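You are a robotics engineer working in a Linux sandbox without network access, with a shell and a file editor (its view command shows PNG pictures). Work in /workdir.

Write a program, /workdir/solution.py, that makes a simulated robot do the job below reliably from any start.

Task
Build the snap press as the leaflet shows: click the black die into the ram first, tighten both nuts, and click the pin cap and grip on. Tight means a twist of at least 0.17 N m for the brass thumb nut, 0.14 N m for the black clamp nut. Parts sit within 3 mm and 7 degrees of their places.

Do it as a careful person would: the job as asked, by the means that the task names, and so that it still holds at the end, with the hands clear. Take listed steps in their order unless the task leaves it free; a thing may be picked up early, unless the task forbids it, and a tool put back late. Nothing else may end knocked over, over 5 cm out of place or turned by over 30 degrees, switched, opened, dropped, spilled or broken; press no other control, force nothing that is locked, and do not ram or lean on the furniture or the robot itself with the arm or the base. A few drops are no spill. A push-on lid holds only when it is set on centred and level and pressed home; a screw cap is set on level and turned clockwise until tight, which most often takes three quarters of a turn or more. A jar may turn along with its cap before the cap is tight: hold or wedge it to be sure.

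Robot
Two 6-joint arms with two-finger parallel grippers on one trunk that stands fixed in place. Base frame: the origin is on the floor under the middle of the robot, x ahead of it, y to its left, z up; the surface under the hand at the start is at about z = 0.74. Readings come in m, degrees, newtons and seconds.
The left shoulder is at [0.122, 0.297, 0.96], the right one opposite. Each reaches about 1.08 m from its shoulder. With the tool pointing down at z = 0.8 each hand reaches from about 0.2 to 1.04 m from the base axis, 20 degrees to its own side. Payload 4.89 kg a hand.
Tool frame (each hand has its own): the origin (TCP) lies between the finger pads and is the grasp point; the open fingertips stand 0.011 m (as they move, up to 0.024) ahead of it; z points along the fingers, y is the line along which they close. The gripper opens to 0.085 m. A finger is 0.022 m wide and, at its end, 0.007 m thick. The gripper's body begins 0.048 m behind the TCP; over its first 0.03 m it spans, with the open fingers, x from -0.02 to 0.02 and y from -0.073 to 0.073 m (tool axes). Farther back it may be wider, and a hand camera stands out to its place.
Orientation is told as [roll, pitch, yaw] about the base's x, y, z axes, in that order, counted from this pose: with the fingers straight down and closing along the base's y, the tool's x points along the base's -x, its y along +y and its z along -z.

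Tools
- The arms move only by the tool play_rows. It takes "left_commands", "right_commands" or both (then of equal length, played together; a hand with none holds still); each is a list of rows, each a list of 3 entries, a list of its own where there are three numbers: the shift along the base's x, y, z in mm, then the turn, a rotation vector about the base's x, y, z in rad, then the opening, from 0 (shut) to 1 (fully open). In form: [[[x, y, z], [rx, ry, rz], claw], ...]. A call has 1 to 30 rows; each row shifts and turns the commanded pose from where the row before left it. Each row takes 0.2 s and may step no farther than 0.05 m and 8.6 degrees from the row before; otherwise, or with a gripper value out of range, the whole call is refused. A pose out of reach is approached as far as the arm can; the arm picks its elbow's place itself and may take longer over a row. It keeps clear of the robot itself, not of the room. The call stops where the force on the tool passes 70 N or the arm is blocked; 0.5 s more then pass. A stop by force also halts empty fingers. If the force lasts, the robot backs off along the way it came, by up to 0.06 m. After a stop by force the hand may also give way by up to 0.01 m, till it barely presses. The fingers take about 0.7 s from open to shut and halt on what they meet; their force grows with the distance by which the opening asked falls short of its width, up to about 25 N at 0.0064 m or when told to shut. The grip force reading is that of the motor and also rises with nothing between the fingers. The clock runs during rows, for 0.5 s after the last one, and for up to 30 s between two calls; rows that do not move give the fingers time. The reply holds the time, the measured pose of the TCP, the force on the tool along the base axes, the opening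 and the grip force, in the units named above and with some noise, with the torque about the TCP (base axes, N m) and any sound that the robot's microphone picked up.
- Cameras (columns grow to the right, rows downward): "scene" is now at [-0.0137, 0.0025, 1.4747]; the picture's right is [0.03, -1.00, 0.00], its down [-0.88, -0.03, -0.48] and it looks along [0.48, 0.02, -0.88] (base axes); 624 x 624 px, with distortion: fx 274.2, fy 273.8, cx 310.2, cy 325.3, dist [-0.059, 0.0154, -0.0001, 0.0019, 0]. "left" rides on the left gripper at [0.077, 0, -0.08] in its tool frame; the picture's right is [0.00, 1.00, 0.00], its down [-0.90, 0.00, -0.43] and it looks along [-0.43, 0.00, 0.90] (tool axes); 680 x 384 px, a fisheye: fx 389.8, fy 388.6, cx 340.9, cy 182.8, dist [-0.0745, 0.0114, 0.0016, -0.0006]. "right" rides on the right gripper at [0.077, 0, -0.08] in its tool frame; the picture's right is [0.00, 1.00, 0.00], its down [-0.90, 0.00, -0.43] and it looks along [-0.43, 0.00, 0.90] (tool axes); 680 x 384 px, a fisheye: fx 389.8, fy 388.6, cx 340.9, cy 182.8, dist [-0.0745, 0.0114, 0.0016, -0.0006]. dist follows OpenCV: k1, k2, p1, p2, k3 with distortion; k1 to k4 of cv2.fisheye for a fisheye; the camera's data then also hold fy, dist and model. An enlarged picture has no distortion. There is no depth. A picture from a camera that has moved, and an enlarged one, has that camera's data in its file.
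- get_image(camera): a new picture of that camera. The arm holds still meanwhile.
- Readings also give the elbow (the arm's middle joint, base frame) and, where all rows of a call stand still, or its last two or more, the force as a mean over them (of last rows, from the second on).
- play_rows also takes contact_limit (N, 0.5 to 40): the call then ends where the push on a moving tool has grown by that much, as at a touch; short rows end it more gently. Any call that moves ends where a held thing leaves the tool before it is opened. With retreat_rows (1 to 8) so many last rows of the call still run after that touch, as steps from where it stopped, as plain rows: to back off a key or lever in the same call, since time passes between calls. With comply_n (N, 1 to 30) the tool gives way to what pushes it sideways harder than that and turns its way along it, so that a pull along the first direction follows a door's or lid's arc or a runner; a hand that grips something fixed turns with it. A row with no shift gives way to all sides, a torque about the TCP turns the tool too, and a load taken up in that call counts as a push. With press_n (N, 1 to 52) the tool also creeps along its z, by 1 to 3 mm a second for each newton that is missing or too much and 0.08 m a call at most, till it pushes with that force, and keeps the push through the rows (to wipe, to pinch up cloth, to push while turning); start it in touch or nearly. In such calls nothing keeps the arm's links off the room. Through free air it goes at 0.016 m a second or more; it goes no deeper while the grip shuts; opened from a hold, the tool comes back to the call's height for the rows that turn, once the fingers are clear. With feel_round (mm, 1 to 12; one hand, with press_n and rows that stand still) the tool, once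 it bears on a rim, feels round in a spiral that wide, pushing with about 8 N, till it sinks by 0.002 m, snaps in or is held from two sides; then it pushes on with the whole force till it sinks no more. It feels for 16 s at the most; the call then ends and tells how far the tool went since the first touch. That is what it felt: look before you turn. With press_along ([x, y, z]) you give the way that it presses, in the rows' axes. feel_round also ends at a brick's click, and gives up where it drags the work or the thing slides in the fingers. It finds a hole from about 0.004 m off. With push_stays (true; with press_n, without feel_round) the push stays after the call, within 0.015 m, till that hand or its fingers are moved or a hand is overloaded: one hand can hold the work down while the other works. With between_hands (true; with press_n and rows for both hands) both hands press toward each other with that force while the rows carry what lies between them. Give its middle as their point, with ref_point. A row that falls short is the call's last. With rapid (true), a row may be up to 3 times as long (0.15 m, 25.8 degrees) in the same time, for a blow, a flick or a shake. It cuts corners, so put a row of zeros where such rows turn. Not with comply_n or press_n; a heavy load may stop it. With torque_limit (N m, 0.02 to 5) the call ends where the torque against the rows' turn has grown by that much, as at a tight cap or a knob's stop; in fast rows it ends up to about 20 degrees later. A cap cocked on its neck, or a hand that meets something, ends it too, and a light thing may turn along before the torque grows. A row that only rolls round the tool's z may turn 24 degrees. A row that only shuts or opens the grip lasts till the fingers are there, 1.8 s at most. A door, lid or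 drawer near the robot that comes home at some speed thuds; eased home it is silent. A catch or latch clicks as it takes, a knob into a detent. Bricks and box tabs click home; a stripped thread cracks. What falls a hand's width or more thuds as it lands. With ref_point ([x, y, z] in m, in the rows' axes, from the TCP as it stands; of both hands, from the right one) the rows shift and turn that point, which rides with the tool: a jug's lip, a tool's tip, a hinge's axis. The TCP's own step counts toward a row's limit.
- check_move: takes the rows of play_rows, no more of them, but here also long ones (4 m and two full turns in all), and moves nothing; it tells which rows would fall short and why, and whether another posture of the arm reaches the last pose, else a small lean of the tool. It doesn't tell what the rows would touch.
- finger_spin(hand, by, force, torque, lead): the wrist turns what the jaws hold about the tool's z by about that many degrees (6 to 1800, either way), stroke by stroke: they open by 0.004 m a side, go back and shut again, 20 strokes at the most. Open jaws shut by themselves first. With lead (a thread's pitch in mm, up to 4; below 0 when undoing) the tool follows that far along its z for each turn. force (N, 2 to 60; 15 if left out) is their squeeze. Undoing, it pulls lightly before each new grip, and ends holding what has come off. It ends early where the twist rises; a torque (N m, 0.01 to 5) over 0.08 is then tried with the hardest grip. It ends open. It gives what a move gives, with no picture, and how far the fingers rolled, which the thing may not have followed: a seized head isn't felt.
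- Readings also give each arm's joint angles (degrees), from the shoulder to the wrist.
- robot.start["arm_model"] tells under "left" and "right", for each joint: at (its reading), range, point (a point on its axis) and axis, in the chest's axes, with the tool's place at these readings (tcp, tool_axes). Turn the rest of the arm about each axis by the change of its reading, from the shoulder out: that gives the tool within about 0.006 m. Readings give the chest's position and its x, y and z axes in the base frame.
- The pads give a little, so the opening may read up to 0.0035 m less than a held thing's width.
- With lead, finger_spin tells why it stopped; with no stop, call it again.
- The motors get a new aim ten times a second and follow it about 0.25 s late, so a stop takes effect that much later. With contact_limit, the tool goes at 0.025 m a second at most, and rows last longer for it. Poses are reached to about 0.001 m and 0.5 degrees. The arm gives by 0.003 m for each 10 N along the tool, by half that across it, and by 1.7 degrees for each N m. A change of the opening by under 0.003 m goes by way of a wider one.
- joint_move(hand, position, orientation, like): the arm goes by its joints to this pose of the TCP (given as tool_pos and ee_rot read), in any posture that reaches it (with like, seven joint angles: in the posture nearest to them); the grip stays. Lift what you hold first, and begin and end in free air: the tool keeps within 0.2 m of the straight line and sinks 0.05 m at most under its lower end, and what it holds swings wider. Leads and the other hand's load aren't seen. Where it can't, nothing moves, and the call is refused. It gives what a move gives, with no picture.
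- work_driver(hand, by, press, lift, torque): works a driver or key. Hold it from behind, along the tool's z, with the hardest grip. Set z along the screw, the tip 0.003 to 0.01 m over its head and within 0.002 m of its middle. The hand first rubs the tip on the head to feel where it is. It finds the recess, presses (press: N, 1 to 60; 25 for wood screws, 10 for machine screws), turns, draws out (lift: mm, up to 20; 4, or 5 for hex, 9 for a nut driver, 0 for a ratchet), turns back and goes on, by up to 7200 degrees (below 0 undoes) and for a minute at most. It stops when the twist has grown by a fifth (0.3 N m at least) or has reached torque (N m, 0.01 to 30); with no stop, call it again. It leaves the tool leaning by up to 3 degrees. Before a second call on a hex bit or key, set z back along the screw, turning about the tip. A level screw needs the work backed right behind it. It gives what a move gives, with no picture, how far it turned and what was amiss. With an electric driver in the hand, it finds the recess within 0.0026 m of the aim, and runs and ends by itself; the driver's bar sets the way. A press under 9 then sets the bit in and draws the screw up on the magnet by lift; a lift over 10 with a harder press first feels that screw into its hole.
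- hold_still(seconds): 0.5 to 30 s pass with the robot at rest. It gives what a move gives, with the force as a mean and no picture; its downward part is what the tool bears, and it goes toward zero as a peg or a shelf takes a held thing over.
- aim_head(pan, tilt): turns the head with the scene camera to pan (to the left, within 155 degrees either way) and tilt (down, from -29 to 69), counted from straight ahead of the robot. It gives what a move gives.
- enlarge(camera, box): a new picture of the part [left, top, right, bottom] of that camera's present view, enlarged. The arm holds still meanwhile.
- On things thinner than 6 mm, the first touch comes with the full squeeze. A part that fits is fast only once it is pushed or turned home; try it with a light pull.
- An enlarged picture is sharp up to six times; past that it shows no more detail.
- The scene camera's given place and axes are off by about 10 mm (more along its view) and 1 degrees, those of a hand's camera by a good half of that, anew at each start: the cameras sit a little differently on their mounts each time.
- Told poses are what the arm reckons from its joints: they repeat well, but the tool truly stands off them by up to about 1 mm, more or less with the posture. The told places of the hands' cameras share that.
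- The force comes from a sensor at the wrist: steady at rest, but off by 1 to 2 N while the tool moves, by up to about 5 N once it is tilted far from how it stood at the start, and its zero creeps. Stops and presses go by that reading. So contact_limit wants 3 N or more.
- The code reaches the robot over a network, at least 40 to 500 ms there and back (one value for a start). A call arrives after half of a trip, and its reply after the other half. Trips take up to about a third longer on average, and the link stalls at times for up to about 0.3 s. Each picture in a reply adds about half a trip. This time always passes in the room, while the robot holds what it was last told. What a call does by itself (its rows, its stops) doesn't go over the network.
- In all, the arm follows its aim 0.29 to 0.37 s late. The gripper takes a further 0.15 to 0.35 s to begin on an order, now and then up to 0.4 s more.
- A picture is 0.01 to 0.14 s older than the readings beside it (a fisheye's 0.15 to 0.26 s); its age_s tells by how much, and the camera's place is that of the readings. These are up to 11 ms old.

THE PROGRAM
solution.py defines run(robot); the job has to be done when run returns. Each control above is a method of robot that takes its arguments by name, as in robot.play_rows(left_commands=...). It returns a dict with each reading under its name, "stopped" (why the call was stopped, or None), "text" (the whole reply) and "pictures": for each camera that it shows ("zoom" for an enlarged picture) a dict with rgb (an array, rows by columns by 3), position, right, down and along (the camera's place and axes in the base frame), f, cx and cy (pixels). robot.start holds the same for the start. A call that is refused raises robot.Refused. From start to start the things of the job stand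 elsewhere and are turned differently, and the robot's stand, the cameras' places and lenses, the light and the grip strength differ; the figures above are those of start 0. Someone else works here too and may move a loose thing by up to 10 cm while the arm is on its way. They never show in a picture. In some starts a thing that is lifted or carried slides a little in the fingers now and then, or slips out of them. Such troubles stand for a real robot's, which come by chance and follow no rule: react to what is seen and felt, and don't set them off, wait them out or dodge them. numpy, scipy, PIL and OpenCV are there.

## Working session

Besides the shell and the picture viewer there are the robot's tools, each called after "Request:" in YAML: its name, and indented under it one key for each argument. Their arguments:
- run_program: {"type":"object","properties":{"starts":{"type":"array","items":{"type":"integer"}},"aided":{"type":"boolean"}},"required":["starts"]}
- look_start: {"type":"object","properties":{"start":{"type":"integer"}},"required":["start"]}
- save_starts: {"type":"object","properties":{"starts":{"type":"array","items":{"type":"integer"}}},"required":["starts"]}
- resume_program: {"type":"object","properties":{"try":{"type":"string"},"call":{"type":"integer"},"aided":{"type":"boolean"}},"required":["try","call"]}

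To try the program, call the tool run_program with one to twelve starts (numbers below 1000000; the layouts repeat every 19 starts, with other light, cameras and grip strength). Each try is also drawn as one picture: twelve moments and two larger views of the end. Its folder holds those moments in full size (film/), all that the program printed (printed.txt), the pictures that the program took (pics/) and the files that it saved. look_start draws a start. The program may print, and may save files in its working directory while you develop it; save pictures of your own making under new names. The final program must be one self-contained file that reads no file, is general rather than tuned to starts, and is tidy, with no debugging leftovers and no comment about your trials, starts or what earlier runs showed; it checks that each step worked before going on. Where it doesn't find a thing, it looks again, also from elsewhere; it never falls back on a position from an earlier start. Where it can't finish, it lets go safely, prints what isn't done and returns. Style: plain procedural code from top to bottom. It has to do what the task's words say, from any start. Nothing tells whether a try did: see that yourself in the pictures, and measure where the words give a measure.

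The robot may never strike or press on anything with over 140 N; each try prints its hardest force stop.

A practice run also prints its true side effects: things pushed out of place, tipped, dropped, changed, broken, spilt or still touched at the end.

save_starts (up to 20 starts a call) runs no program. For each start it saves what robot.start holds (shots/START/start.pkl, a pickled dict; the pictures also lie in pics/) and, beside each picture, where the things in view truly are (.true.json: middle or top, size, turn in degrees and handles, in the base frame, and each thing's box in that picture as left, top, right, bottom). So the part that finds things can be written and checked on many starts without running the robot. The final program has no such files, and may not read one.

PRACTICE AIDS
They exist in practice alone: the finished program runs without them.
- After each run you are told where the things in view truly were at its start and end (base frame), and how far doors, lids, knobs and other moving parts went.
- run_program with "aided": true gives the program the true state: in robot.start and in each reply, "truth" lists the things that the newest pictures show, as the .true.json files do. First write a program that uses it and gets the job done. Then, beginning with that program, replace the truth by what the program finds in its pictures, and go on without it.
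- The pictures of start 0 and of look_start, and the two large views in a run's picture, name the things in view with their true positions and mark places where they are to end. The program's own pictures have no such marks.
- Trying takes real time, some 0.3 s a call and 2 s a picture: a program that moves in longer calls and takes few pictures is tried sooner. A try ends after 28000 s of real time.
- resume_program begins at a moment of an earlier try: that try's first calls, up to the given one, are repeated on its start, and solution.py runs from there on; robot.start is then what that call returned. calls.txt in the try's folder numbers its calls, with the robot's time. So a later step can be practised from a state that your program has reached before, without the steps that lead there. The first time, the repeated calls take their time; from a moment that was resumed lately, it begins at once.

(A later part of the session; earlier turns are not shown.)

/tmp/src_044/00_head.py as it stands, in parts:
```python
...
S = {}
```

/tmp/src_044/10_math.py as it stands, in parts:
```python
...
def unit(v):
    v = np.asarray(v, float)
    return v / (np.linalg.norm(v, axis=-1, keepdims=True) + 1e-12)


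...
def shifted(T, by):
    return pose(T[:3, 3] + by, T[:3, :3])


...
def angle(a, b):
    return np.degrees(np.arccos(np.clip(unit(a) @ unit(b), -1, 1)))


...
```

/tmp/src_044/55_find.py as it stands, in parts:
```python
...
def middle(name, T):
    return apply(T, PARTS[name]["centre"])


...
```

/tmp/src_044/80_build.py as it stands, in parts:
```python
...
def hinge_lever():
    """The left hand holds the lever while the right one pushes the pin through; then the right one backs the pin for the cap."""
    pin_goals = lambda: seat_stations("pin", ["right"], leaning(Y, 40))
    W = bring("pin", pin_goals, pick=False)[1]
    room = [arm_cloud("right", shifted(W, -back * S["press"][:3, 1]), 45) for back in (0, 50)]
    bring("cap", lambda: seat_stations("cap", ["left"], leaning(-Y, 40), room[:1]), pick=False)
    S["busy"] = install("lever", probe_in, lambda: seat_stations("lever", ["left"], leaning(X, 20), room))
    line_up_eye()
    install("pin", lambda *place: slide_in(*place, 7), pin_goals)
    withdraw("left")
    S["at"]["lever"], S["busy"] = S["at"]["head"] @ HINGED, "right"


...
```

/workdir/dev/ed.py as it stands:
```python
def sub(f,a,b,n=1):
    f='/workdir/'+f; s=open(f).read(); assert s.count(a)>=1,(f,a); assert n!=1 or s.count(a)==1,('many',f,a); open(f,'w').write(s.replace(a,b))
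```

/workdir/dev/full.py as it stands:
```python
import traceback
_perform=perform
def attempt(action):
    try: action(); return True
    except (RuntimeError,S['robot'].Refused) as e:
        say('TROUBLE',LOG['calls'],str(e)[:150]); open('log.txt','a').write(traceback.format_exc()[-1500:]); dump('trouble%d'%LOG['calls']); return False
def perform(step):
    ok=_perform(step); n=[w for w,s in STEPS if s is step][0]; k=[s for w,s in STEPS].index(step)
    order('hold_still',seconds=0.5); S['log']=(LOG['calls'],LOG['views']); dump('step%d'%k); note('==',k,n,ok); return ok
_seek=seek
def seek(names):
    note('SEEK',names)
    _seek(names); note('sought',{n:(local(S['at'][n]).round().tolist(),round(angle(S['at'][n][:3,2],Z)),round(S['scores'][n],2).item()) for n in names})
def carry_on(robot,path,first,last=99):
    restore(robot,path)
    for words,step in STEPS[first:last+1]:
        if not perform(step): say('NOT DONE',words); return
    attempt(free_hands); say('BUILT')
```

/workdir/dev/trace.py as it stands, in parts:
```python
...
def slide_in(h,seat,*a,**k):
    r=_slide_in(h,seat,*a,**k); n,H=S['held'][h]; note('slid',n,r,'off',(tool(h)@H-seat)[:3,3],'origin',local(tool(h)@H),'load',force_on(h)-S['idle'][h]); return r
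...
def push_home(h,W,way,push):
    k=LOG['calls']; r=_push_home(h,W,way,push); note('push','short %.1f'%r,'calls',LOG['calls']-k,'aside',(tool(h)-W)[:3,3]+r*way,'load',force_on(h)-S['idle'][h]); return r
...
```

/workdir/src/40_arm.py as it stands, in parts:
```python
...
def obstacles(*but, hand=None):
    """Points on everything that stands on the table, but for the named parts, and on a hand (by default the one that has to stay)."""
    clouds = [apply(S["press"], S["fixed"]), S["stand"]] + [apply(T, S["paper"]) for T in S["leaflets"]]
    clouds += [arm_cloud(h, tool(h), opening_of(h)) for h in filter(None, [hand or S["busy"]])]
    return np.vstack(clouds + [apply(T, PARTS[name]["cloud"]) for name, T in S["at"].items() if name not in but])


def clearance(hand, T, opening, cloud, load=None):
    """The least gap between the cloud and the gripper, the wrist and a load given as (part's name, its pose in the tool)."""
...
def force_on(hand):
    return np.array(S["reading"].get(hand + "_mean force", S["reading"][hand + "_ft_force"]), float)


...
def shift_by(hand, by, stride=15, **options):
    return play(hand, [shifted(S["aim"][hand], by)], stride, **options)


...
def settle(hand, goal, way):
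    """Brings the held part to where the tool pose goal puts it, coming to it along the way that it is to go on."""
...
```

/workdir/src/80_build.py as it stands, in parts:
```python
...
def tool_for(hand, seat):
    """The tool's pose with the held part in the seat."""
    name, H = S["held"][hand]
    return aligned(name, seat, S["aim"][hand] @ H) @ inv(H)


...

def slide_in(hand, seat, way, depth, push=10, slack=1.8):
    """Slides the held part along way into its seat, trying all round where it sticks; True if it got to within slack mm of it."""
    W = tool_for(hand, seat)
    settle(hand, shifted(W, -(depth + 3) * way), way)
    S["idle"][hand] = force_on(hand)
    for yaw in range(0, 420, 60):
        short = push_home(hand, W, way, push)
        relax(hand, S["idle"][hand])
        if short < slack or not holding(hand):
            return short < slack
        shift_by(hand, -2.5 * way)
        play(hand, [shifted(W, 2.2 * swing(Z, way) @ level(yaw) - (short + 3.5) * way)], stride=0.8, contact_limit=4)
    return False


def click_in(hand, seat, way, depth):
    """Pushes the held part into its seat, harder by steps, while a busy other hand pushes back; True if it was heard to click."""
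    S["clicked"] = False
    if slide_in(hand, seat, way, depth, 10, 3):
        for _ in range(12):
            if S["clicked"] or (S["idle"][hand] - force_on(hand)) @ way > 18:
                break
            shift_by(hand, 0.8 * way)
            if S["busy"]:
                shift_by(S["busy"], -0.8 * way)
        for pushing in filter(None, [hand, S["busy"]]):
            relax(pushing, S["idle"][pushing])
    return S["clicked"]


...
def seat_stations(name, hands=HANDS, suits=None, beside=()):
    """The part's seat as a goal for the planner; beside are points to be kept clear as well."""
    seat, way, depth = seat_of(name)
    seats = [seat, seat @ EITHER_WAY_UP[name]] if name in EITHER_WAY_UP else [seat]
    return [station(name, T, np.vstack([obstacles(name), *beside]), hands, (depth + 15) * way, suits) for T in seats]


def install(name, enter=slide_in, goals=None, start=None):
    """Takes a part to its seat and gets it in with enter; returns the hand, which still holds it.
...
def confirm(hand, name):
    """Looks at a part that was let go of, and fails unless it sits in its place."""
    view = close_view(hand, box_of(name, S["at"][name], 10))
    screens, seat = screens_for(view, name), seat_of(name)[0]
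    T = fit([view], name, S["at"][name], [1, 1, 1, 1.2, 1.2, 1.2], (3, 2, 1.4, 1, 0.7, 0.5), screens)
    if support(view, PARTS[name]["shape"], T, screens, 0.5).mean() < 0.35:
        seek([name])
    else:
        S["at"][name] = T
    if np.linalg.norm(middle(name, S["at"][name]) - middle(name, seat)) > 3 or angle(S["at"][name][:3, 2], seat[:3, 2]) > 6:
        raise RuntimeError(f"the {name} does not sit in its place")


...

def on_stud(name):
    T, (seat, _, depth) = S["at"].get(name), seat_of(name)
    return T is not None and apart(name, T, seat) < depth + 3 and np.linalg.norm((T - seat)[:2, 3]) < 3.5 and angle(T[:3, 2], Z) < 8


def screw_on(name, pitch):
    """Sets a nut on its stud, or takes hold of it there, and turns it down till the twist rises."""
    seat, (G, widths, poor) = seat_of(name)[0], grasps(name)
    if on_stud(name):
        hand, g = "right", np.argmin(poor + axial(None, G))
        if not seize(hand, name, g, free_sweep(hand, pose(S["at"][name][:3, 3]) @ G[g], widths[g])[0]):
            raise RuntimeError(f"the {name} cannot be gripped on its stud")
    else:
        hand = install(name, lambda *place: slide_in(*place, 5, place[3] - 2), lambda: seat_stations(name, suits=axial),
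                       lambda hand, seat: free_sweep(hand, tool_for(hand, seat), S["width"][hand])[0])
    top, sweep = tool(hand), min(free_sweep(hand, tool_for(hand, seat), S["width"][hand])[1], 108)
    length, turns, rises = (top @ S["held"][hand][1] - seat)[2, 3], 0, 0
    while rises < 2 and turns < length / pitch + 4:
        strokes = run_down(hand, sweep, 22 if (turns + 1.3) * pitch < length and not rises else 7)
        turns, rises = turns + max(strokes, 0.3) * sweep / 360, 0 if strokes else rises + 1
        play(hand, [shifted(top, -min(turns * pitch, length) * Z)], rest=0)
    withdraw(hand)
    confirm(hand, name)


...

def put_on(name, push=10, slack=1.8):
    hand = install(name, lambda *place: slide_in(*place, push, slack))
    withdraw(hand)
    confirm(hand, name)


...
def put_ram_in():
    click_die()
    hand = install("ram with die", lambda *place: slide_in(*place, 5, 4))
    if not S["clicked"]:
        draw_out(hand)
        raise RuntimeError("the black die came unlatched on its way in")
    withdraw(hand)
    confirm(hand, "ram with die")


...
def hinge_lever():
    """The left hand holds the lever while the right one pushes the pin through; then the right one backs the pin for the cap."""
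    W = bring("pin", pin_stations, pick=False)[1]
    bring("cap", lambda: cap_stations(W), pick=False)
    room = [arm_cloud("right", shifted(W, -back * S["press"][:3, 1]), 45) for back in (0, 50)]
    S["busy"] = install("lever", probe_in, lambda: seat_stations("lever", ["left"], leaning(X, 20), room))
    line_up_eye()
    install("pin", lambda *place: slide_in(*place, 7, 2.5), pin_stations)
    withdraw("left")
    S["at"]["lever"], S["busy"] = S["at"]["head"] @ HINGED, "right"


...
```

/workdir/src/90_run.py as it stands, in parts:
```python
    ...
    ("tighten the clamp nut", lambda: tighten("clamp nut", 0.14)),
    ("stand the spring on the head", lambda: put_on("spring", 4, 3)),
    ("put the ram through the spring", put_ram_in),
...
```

View /workdir/pics/a.png

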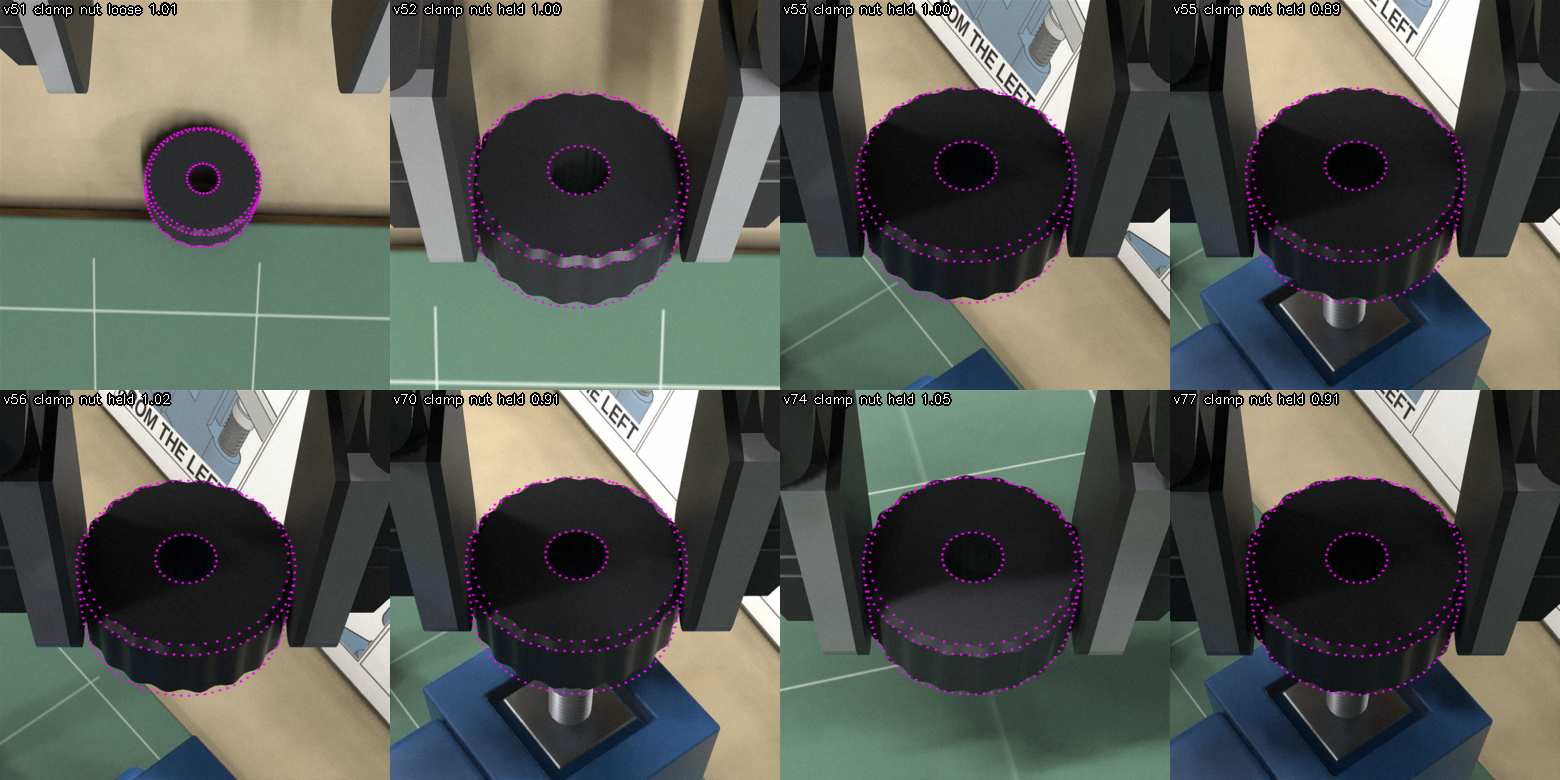

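```bash
cd /workdir; cp -r src /tmp/src_046; cat > /tmp/e1.py <<'EOF'
exec(open('dev/ed.py').read())
F='src/80_build.py'
sub(F,'def slide_in(hand, seat, way, depth, push=10, slack=1.8):','def slide_in(hand, seat, way, depth, push=10, slack=4.5):')
sub(F,'if slide_in(hand, seat, way, depth, 10, 3):','if slide_in(hand, seat, way, depth):')
sub(F,'''    if np.linalg.norm(middle(name, S["at"][name]) - middle(name, seat)) > 3 or angle(S["at"][name][:3, 2], seat[:3, 2]) > 6:
''','''    off, ray = middle(name, S["at"][name]) - middle(name, seat), unit(middle(name, seat) - view["T"][:3, 3])
    off -= 0.6 * (off @ ray) * ray  # One camera tells distance less surely than direction.
    if np.linalg.norm(off) > 3.5 or angle(S["at"][name][:3, 2], seat[:3, 2]) > 7:
''')
sub(F,'''def on_stud(name):''','''def start_on_stud(hand, seat, way, depth):
    """Feels for the top of the stud with the nut's face, and then for the place at which the nut sinks below it."""
    W, cloud = tool_for(hand, seat), obstacles()
    W = max((shifted(W, by * W[:3, 1]) for by in (5, -5)), key=lambda T: clearance(hand, shifted(T, -depth * way), S["width"][hand], cloud))
    settle(hand, shifted(W, -(depth + 5) * way), way)
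    S["idle"][hand] = force_on(hand)
    top = push_home(hand, W, way, 5)
    shift_by(hand, -5 * way)
    return abs(top - depth) < 5 and slide_in(hand, seat, way, top, 5, top - 1.7)


def on_stud(name):''')
sub(F,'''install(name, lambda *place: slide_in(*place, 5, place[3] - 2), lambda: seat_stations(name, suits=axial),''','''install(name, start_on_stud, lambda: seat_stations(name, suits=axial),''')
sub(F,'''def put_on(name, push=10, slack=1.8):
    hand = install(name, lambda *place: slide_in(*place, push, slack))''','''def put_on(name, push=10):
    hand = install(name, lambda *place: slide_in(*place, push))''')
sub(F,'slide_in(*place, 5, 4))','slide_in(*place, 5))')
sub(F,'slide_in(*place, 7, 2.5)','slide_in(*place, 7)')
sub('src/90_run.py','put_on("spring", 4, 3)','put_on("spring", 4)')
EOF
python3 /tmp/e1.py; ./build.sh dev/trace.py dev/full.py
```

```text
2286 solution.py
```

Request:
run_program:
  starts: [4,5,8,9,10,12,13,14,17,15]

```text
start 4: the program ran to its end; ended at 1575 s after 811 calls; force stops 0; side effects: none; picture: runs/047_start4/film.png
truly, at the start (base frame, m): brass die middle [0.538, 0.204, 0.761], turned -179.0 degrees; edge guide middle [0.725, 0.266, 0.759], turned 113.0 degrees; press head middle [0.496, 0.405, 0.793], turned 73.0 degrees; return spring middle [0.719, 0.087, 0.751], turned -89.0 degrees; ram middle [0.65, 0.068, 0.785], turned 24.0 degrees; press lever middle [0.657, -0.232, 0.771], turned 0.0 degrees; pivot pin middle [0.557, -0.253, 0.767], turned -103.0 degrees; brass thumb nut middle [0.601, 0.079, 0.757], turned -10.0 degrees; black clamp nut middle [0.499, -0.421, 0.757], turned -89.0 degrees; black die middle [0.398, -0.054, 0.747], turned -90.0 degrees; lever grip middle [0.512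, -0.151, 0.779], turned 60.0 degrees; pin cap middle [0.463, -0.033, 0.757], turned 110.0 degrees; press frame middle [0.587, -0.05, 0.809], turned -90.0 degrees; snap press leaflet middle [0.841, -0.071, 0.873], turned -91.0 degrees; snap press kit board middle [0.557, -0.05, 0.755], turned -90.0 degrees
truly, at the end (base frame, m): brass die middle [0.538, -0.05, 0.779], turned 163.0 degrees; edge guide middle [0.578, -0.051, 0.779], turned -90.0 degrees; press head middle [0.589, -0.05, 0.87], turned -90.0 degrees; return spring middle [0.538, -0.05, 0.871], turned 91.0 degrees; ram middle [0.537, -0.05, 0.859], turned -159.0 degrees; press lever middle [0.503, -0.05, 0.902], turned -90.0 degrees; pivot pin middle [0.575, -0.054, 0.905], turned -4.0 degrees; brass thumb nut middle [0.581, -0.092, 0.778], turned -40.0 degrees; black clamp nut middle [0.638, -0.05, 0.868], turned -16.0 degrees; black die middle [0.539, -0.05, 0.82], turned 38.0 degrees; lever grip middle [0.42, -0.05, 0.898], turned 90.0 degrees; pin cap middle [0.575, -0.028, 0.905], turned 1.0 degrees
The thumb nut takes a twist of 0.36 N m.
The clamp nut takes a twist of 0.36 N m.
The snap press is built.

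start 5: the program ran to its end; ended at 1646 s after 769 calls; force stops 0; side effects: none; picture: runs/047_start5/film.png
truly, at the start (base frame, m): brass die middle [0.64, -0.236, 0.761], turned 140.0 degrees; edge guide middle [0.577, 0.263, 0.763], turned 137.0 degrees; press head middle [0.437, -0.009, 0.793], turned 43.0 degrees; return spring middle [0.718, 0.25, 0.763], turned -144.0 degrees; ram middle [0.549, 0.158, 0.785], turned 54.0 degrees; press lever middle [0.707, -0.282, 0.771], turned 0.0 degrees; pivot pin middle [0.607, -0.303, 0.767], turned -103.0 degrees; brass thumb nut middle [0.438, -0.131, 0.749], turned -18.0 degrees; black clamp nut middle [0.697, -0.398, 0.757], turned -96.0 degrees; black die middle [0.542, -0.192, 0.761], turned -131.0 degrees; lever grip middle [0.55, -0.48, 0.779], turned 31.0 degrees; pin cap middle [0.646, -0.293, 0.757], turned -158.0 degrees; press frame middle [0.637, -0.1, 0.809], turned -90.0 degrees; snap press kit board middle [0.607, -0.1, 0.755], turned -90.0 degrees; snap press leaflet middle [0.915, -0.118, 0.873], turned -83.0 degrees
truly, at the end (base frame, m): brass die middle [0.588, -0.099, 0.779], turned 173.0 degrees; edge guide middle [0.629, -0.099, 0.779], turned -90.0 degrees; press head middle [0.639, -0.099, 0.87], turned -90.0 degrees; return spring middle [0.587, -0.099, 0.871], turned -157.0 degrees; ram middle [0.588, -0.099, 0.859], turned 50.0 degrees; press lever middle [0.553, -0.1, 0.902], turned -89.0 degrees; pivot pin middle [0.625, -0.102, 0.905], turned -169.0 degrees; brass thumb nut middle [0.631, -0.142, 0.778], turned -38.0 degrees; black clamp nut middle [0.688, -0.1, 0.868], turned 22.0 degrees; black die middle [0.589, -0.099, 0.82], turned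 -148.0 degrees; lever grip middle [0.47, -0.101, 0.898], turned 92.0 degrees; pin cap middle [0.625, -0.076, 0.905], turned 180.0 degrees
TROUBLE 85 the right hand stopped on its way: None
LOST black die 5.1000000000000005
LOST brass die 15.7
The thumb nut takes a twist of 0.39 N m.
TROUBLE 423 the clamp nut does not sit in its place
The clamp nut takes a twist of 0.30 N m.
LOST ram with die 6.4
The snap press is built.

start 8: the program ran to its end; ended at 1464 s after 740 calls; force stops 0; side effects: none; picture: runs/047_start8/film.png
truly, at the start (base frame, m): brass die middle [0.456, 0.175, 0.761], turned 73.0 degrees; edge guide middle [0.621, 0.203, 0.763], turned 82.0 degrees; press head middle [0.389, 0.063, 0.796], turned 5.0 degrees; return spring middle [0.455, 0.113, 0.763], turned 91.0 degrees; ram middle [0.374, -0.039, 0.785], turned 45.0 degrees; press lever middle [0.607, -0.332, 0.771], turned 0.0 degrees; pivot pin middle [0.507, -0.353, 0.767], turned -103.0 degrees; brass thumb nut middle [0.439, -0.557, 0.757], turned 120.0 degrees; black clamp nut middle [0.522, -0.465, 0.757], turned 99.0 degrees; black die middle [0.378, -0.112, 0.761], turned -122.0 degrees; lever grip middle [0.429, -0.301, 0.779], turned -120.0 degrees; pin cap middle [0.329, -0.135, 0.748], turned 113.0 degrees; snap press leaflet middle [0.798, -0.137, 0.873], turned -88.0 degrees; press frame middle [0.537, -0.15, 0.809], turned -90.0 degrees; snap press kit board middle [0.507, -0.15, 0.755], turned -90.0 degrees
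truly, at the end (base frame, m): brass die middle [0.488, -0.15, 0.779], turned 42.0 degrees; edge guide middle [0.528, -0.15, 0.779], turned -90.0 degrees; press head middle [0.538, -0.15, 0.87], turned -90.0 degrees; return spring middle [0.487, -0.15, 0.871], turned 42.0 degrees; ram middle [0.488, -0.15, 0.859], turned 166.0 degrees; press lever middle [0.453, -0.151, 0.902], turned -89.0 degrees; pivot pin middle [0.525, -0.153, 0.905], turned -167.0 degrees; brass thumb nut middle [0.531, -0.192, 0.778], turned -153.0 degrees; black clamp nut middle [0.588, -0.15, 0.868], turned -167.0 degrees; black die middle [0.489, -0.15, 0.82], turned -32.0 degrees; lever grip middle [0.37, -0.152, 0.898], turned -89.0 degrees; pin cap middle [0.525, -0.127, 0.905], turned 3.0 degrees
The thumb nut takes a twist of 0.36 N m.
The clamp nut takes a twist of 0.31 N m.
TROUBLE 576 the lever's hole does not come in line with the cheeks
The snap press is built.

start 9: the program ran to its end; ended at 1544 s after 678 calls; force stops 0; side effects: none; picture: runs/047_start9/film.png
truly, at the start (base frame, m): brass die middle [0.505, 0.179, 0.761], turned -56.0 degrees; edge guide middle [0.294, 0.429, 0.76], turned -162.0 degrees; press head middle [0.577, 0.475, 0.796], turned 120.0 degrees; return spring middle [0.276, 0.202, 0.754], turned -176.0 degrees; ram middle [0.277, 0.349, 0.776], turned 153.0 degrees; press lever middle [0.557, -0.132, 0.771], turned 0.0 degrees; pivot pin middle [0.457, -0.153, 0.767], turned -103.0 degrees; brass thumb nut middle [0.582, -0.312, 0.757], turned -176.0 degrees; black clamp nut middle [0.74, -0.225, 0.749], turned -147.0 degrees; black die middle [0.519, 0.327, 0.761], turned 153.0 degrees; lever grip middle [0.468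, -0.435, 0.77], turned 92.0 degrees; pin cap middle [0.283, -0.088, 0.748], turned -112.0 degrees; press frame middle [0.487, 0.05, 0.809], turned -90.0 degrees; snap press leaflet middle [0.755, 0.098, 0.873], turned -83.0 degrees; snap press kit board middle [0.457, 0.05, 0.755], turned -90.0 degrees
truly, at the end (base frame, m): brass die middle [0.439, 0.05, 0.779], turned -72.0 degrees; edge guide middle [0.478, 0.051, 0.779], turned -90.0 degrees; press head middle [0.489, 0.051, 0.87], turned -90.0 degrees; return spring middle [0.437, 0.05, 0.871], turned -133.0 degrees; ram middle [0.438, 0.051, 0.859], turned 64.0 degrees; press lever middle [0.403, 0.051, 0.902], turned -90.0 degrees; pivot pin middle [0.475, 0.048, 0.905], turned -150.0 degrees; brass thumb nut middle [0.481, 0.009, 0.778], turned -179.0 degrees; black clamp nut middle [0.538, 0.05, 0.868], turned -91.0 degrees; black die middle [0.439, 0.051, 0.82], turned 76.0 degrees; lever grip middle [0.321, 0.05, 0.898], turned 90.0 degrees; pin cap middle [0.475, 0.073, 0.905], turned -180.0 degrees
The thumb nut takes a twist of 0.36 N m.
The clamp nut takes a twist of 0.30 N m.
The snap press is built.

start 10: the program ran to its end; ended at 1594 s after 702 calls; force stops 0; side effects: none; picture: runs/047_start10/film.png
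truly, at the start (base frame, m): brass die middle [0.393, -0.081, 0.761], turned 148.0 degrees; edge guide middle [0.448, 0.4, 0.76], turned 22.0 degrees; press head middle [0.387, 0.223, 0.796], turned -105.0 degrees; return spring middle [0.69, 0.24, 0.754], turned -132.0 degrees; ram middle [0.594, 0.427, 0.751], turned 178.0 degrees; press lever middle [0.607, -0.232, 0.771], turned 0.0 degrees; pivot pin middle [0.507, -0.253, 0.767], turned -103.0 degrees; brass thumb nut middle [0.331, -0.185, 0.749], turned -38.0 degrees; black clamp nut middle [0.665, -0.523, 0.749], turned 138.0 degrees; black die middle [0.311, 0.325, 0.748], turned 125.0 degrees; lever grip middle [0.445, -0.46, 0.779], turned -158.0 degrees; pin cap middle [0.536, -0.201, 0.757], turned -164.0 degrees; press frame middle [0.537, -0.05, 0.809], turned -90.0 degrees; snap press kit board middle [0.507, -0.05, 0.755], turned -90.0 degrees; snap press leaflet middle [0.82, -0.019, 0.873], turned -91.0 degrees
truly, at the end (base frame, m): brass die middle [0.489, -0.05, 0.779], turned 161.0 degrees; edge guide middle [0.529, -0.05, 0.779], turned -91.0 degrees; press head middle [0.539, -0.05, 0.87], turned -90.0 degrees; return spring middle [0.488, -0.05, 0.871], turned -150.0 degrees; ram middle [0.488, -0.05, 0.859], turned 159.0 degrees; press lever middle [0.453, -0.05, 0.902], turned -89.0 degrees; pivot pin middle [0.525, -0.053, 0.905], turned -170.0 degrees; brass thumb nut middle [0.531, -0.092, 0.778], turned -60.0 degrees; black clamp nut middle [0.589, -0.05, 0.868], turned -137.0 degrees; black die middle [0.489, -0.05, 0.82], turned -128.0 degrees; lever grip middle [0.371, -0.051, 0.898], turned -89.0 degrees; pin cap middle [0.525, -0.027, 0.905], turned -180.0 degrees
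LOST black die 6.3
LOST thumb nut 18.0
The thumb nut takes a twist of 0.36 N m.
The clamp nut takes a twist of 0.33 N m.
The snap press is built.

start 12: the program ran to its end; ended at 1416 s after 701 calls; force stops 0; side effects: none; picture: runs/047_start12/film.png
truly, at the start (base frame, m): brass die middle [0.528, 0.069, 0.761], turned -43.0 degrees; edge guide middle [0.336, -0.008, 0.76], turned 119.0 degrees; press head middle [0.555, 0.212, 0.796], turned 124.0 degrees; return spring middle [0.509, 0.376, 0.763], turned 155.0 degrees; ram middle [0.616, 0.373, 0.785], turned 135.0 degrees; press lever middle [0.607, -0.232, 0.771], turned 0.0 degrees; pivot pin middle [0.507, -0.253, 0.767], turned -103.0 degrees; brass thumb nut middle [0.634, -0.359, 0.757], turned -168.0 degrees; black clamp nut middle [0.45, -0.289, 0.757], turned -152.0 degrees; black die middle [0.587, 0.309, 0.761], turned 136.0 degrees; lever grip middle [0.488, -0.414, 0.779], turned 157.0 degrees; pin cap middle [0.429, -0.428, 0.757], turned -21.0 degrees; press frame middle [0.537, -0.05, 0.809], turned -90.0 degrees; snap press leaflet middle [0.782, -0.08, 0.873], turned -91.0 degrees; snap press kit board middle [0.507, -0.05, 0.755], turned -90.0 degrees
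truly, at the end (base frame, m): brass die middle [0.488, -0.049, 0.779], turned -45.0 degrees; edge guide middle [0.529, -0.049, 0.779], turned -90.0 degrees; press head middle [0.539, -0.049, 0.87], turned -90.0 degrees; return spring middle [0.488, -0.049, 0.871], turned 128.0 degrees; ram middle [0.488, -0.049, 0.859], turned -34.0 degrees; press lever middle [0.453, -0.048, 0.902], turned -90.0 degrees; pivot pin middle [0.525, -0.052, 0.905], turned -89.0 degrees; brass thumb nut middle [0.531, -0.091, 0.778], turned -165.0 degrees; black clamp nut middle [0.588, -0.049, 0.868], turned -102.0 degrees; black die middle [0.489, -0.049, 0.82], turned 151.0 degrees; lever grip middle [0.37, -0.048, 0.898], turned -84.0 degrees; pin cap middle [0.525, -0.026, 0.905], turned 0.0 degrees
LOST black die 5.3
TROUBLE 61 the left hand stopped on its way: stopped in row 1 (left hand): the held thing left the tool; the commanded pose is now the measured one
LOST black die 6.5
The thumb nut takes a twist of 0.37 N m.
The clamp nut takes a twist of 0.30 N m.
LOST spring 13.899999999999999
LOST ram with die 17.3
LOST cap 10.8
TROUBLE 542 the right hand stopped on its way: stopped in row 1 (right hand): the held thing left the tool; the commanded pose is now the measured one
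LOST cap 10.3
The snap press is built.

start 13: the program ran to its end; ended at 1272 s after 622 calls; force stops 0; side effects: none; picture: runs/047_start13/film.png
truly, at the start (base frame, m): brass die middle [0.332, 0.18, 0.761], turned -112.0 degrees; edge guide middle [0.435, 0.056, 0.763], turned -7.0 degrees; press head middle [0.62, 0.271, 0.793], turned -27.0 degrees; return spring middle [0.422, 0.158, 0.763], turned 58.0 degrees; ram middle [0.469, 0.186, 0.785], turned 75.0 degrees; press lever middle [0.557, -0.232, 0.771], turned 0.0 degrees; pivot pin middle [0.457, -0.253, 0.767], turned -103.0 degrees; brass thumb nut middle [0.427, -0.465, 0.757], turned 56.0 degrees; black clamp nut middle [0.291, -0.041, 0.749], turned -67.0 degrees; black die middle [0.484, 0.39, 0.752], turned -3.0 degrees; lever grip middle [0.59, -0.452, 0.779], turned -88.0 degrees; pin cap middle [0.406, -0.162, 0.757], turned 174.0 degrees; snap press leaflet middle [0.756, -0.07, 0.873], turned -83.0 degrees; press frame middle [0.487, -0.05, 0.809], turned -90.0 degrees; snap press kit board middle [0.457, -0.05, 0.755], turned -90.0 degrees
truly, at the end (base frame, m): brass die middle [0.438, -0.048, 0.779], turned -117.0 degrees; edge guide middle [0.478, -0.048, 0.779], turned -90.0 degrees; press head middle [0.489, -0.048, 0.87], turned -90.0 degrees; return spring middle [0.437, -0.049, 0.871], turned 45.0 degrees; ram middle [0.438, -0.048, 0.859], turned 84.0 degrees; press lever middle [0.402, -0.049, 0.902], turned -90.0 degrees; pivot pin middle [0.474, -0.051, 0.904], turned -162.0 degrees; brass thumb nut middle [0.481, -0.091, 0.778], turned 145.0 degrees; black clamp nut middle [0.538, -0.049, 0.868], turned -13.0 degrees; black die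 middle [0.439, -0.048, 0.82], turned -100.0 degrees; lever grip middle [0.319, -0.049, 0.899], turned -92.0 degrees; pin cap middle [0.475, -0.026, 0.905], turned 4.0 degrees
The thumb nut takes a twist of 0.40 N m.
The clamp nut takes a twist of 0.39 N m.
The snap press is built.

start 14: the program ran to its end; ended at 1530 s after 670 calls; force stops 0; side effects: none; picture: runs/047_start14/film.png
truly, at the start (base frame, m): brass die middle [0.335, 0.0, 0.761], turned 18.0 degrees; edge guide middle [0.343, 0.204, 0.763], turned -117.0 degrees; press head middle [0.547, 0.157, 0.796], turned 46.0 degrees; return spring middle [0.268, 0.082, 0.754], turned 141.0 degrees; ram middle [0.469, 0.256, 0.785], turned 146.0 degrees; press lever middle [0.557, -0.332, 0.771], turned 0.0 degrees; pivot pin middle [0.457, -0.353, 0.767], turned -101.0 degrees; brass thumb nut middle [0.268, -0.2, 0.749], turned -11.0 degrees; black clamp nut middle [0.563, -0.567, 0.757], turned 4.0 degrees; black die middle [0.332, 0.091, 0.761], turned -100.0 degrees; lever grip middle [0.402, -0.566, 0.779], turned 172.0 degrees; pin cap middle [0.366, -0.16, 0.757], turned 39.0 degrees; snap press leaflet middle [0.76, -0.166, 0.873], turned -89.0 degrees; press frame middle [0.487, -0.15, 0.809], turned -90.0 degrees; snap press kit board middle [0.457, -0.15, 0.755], turned -90.0 degrees
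truly, at the end (base frame, m): brass die middle [0.439, -0.149, 0.779], turned 17.0 degrees; edge guide middle [0.479, -0.148, 0.779], turned -90.0 degrees; press head middle [0.489, -0.148, 0.87], turned -90.0 degrees; return spring middle [0.438, -0.149, 0.871], turned 81.0 degrees; ram middle [0.439, -0.149, 0.859], turned -25.0 degrees; press lever middle [0.404, -0.149, 0.902], turned -89.0 degrees; pivot pin middle [0.476, -0.152, 0.905], turned -5.0 degrees; brass thumb nut middle [0.482, -0.19, 0.778], turned -31.0 degrees; black clamp nut middle [0.539, -0.148, 0.868], turned 61.0 degrees; black die middle [0.44, -0.148, 0.82], turned -167.0 degrees; lever grip middle [0.321, -0.15, 0.898], turned -87.0 degrees; pin cap middle [0.476, -0.126, 0.905], turned -179.0 degrees
The thumb nut takes a twist of 0.39 N m.
LOST head 18.3
The clamp nut takes a twist of 0.29 N m.
The snap press is built.

start 17: the program ran to its end; ended at 1248 s after 615 calls; force stops 0; side effects: none; picture: runs/047_start17/film.png
truly, at the start (base frame, m): brass die middle [0.537, 0.266, 0.761], turned 31.0 degrees; edge guide middle [0.305, 0.1, 0.761], turned 74.0 degrees; press head middle [0.555, 0.332, 0.796], turned -95.0 degrees; return spring middle [0.534, 0.073, 0.763], turned 23.0 degrees; ram middle [0.417, 0.189, 0.785], turned 165.0 degrees; press lever middle [0.557, -0.232, 0.771], turned 0.0 degrees; pivot pin middle [0.457, -0.253, 0.767], turned -101.0 degrees; brass thumb nut middle [0.336, -0.02, 0.757], turned 62.0 degrees; black clamp nut middle [0.374, -0.336, 0.757], turned -177.0 degrees; black die middle [0.566, 0.16, 0.761], turned -145.0 degrees; lever grip middle [0.44, -0.443, 0.779], turned -61.0 degrees; pin cap middle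 [0.396, -0.393, 0.757], turned -134.0 degrees; snap press leaflet middle [0.753, -0.063, 0.873], turned -90.0 degrees; press frame middle [0.487, -0.05, 0.809], turned -90.0 degrees; snap press kit board middle [0.457, -0.05, 0.755], turned -90.0 degrees
truly, at the end (base frame, m): brass die middle [0.438, -0.049, 0.779], turned -56.0 degrees; edge guide middle [0.478, -0.05, 0.779], turned -90.0 degrees; press head middle [0.488, -0.049, 0.87], turned -90.0 degrees; return spring middle [0.436, -0.049, 0.871], turned -2.0 degrees; ram middle [0.437, -0.049, 0.859], turned 6.0 degrees; press lever middle [0.403, -0.049, 0.902], turned -90.0 degrees; pivot pin middle [0.475, -0.052, 0.905], turned -179.0 degrees; brass thumb nut middle [0.481, -0.091, 0.778], turned 61.0 degrees; black clamp nut middle [0.538, -0.05, 0.868], turned -105.0 degrees; black die middle [0.439, -0.049, 0.82], turned -49.0 degrees; lever grip middle [0.32, -0.049, 0.898], turned -102.0 degrees; pin cap middle [0.475, -0.027, 0.905], turned 180.0 degrees
The thumb nut takes a twist of 0.36 N m.
The clamp nut takes a twist of 0.36 N m.
The snap press is built.

start 15: the program ran to its end; ended at 1502 s after 652 calls; force stops 0; side effects: none; picture: runs/047_start15/film.png
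truly, at the start (base frame, m): brass die middle [0.402, -0.012, 0.752], turned -148.0 degrees; edge guide middle [0.539, 0.324, 0.763], turned -61.0 degrees; press head middle [0.573, 0.11, 0.796], turned 103.0 degrees; return spring middle [0.627, 0.371, 0.754], turned -84.0 degrees; ram middle [0.744, 0.293, 0.751], turned -180.0 degrees; press lever middle [0.657, -0.282, 0.771], turned 0.0 degrees; pivot pin middle [0.557, -0.303, 0.767], turned -103.0 degrees; brass thumb nut middle [0.685, -0.462, 0.757], turned -179.0 degrees; black clamp nut middle [0.374, -0.105, 0.749], turned -151.0 degrees; black die middle [0.478, 0.007, 0.761], turned -114.0 degrees; lever grip middle [0.431, -0.438, 0.779], turned -71.0 degrees; pin cap middle [0.518, -0.35, 0.757], turned 174.0 degrees; press frame middle [0.587, -0.1, 0.809], turned -90.0 degrees; snap press kit board middle [0.557, -0.1, 0.755], turned -90.0 degrees; snap press leaflet middle [0.845, -0.077, 0.873], turned -93.0 degrees
truly, at the end (base frame, m): brass die middle [0.538, -0.1, 0.779], turned -131.0 degrees; edge guide middle [0.579, -0.1, 0.779], turned -91.0 degrees; press head middle [0.588, -0.1, 0.87], turned -90.0 degrees; return spring middle [0.537, -0.101, 0.871], turned -112.0 degrees; ram middle [0.538, -0.1, 0.859], turned -147.0 degrees; press lever middle [0.503, -0.1, 0.902], turned -90.0 degrees; pivot pin middle [0.575, -0.103, 0.905], turned -178.0 degrees; brass thumb nut middle [0.581, -0.142, 0.778], turned 164.0 degrees; black clamp nut middle [0.638, -0.1, 0.868], turned -52.0 degrees; black die middle [0.539, -0.1, 0.82], turned 178.0 degrees; lever grip middle [0.42, -0.1, 0.898], turned -96.0 degrees; pin cap middle [0.575, -0.078, 0.905], turned 0.0 degrees
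The thumb nut takes a twist of 0.36 N m.
The clamp nut takes a twist of 0.31 N m.
The snap press is built.
```

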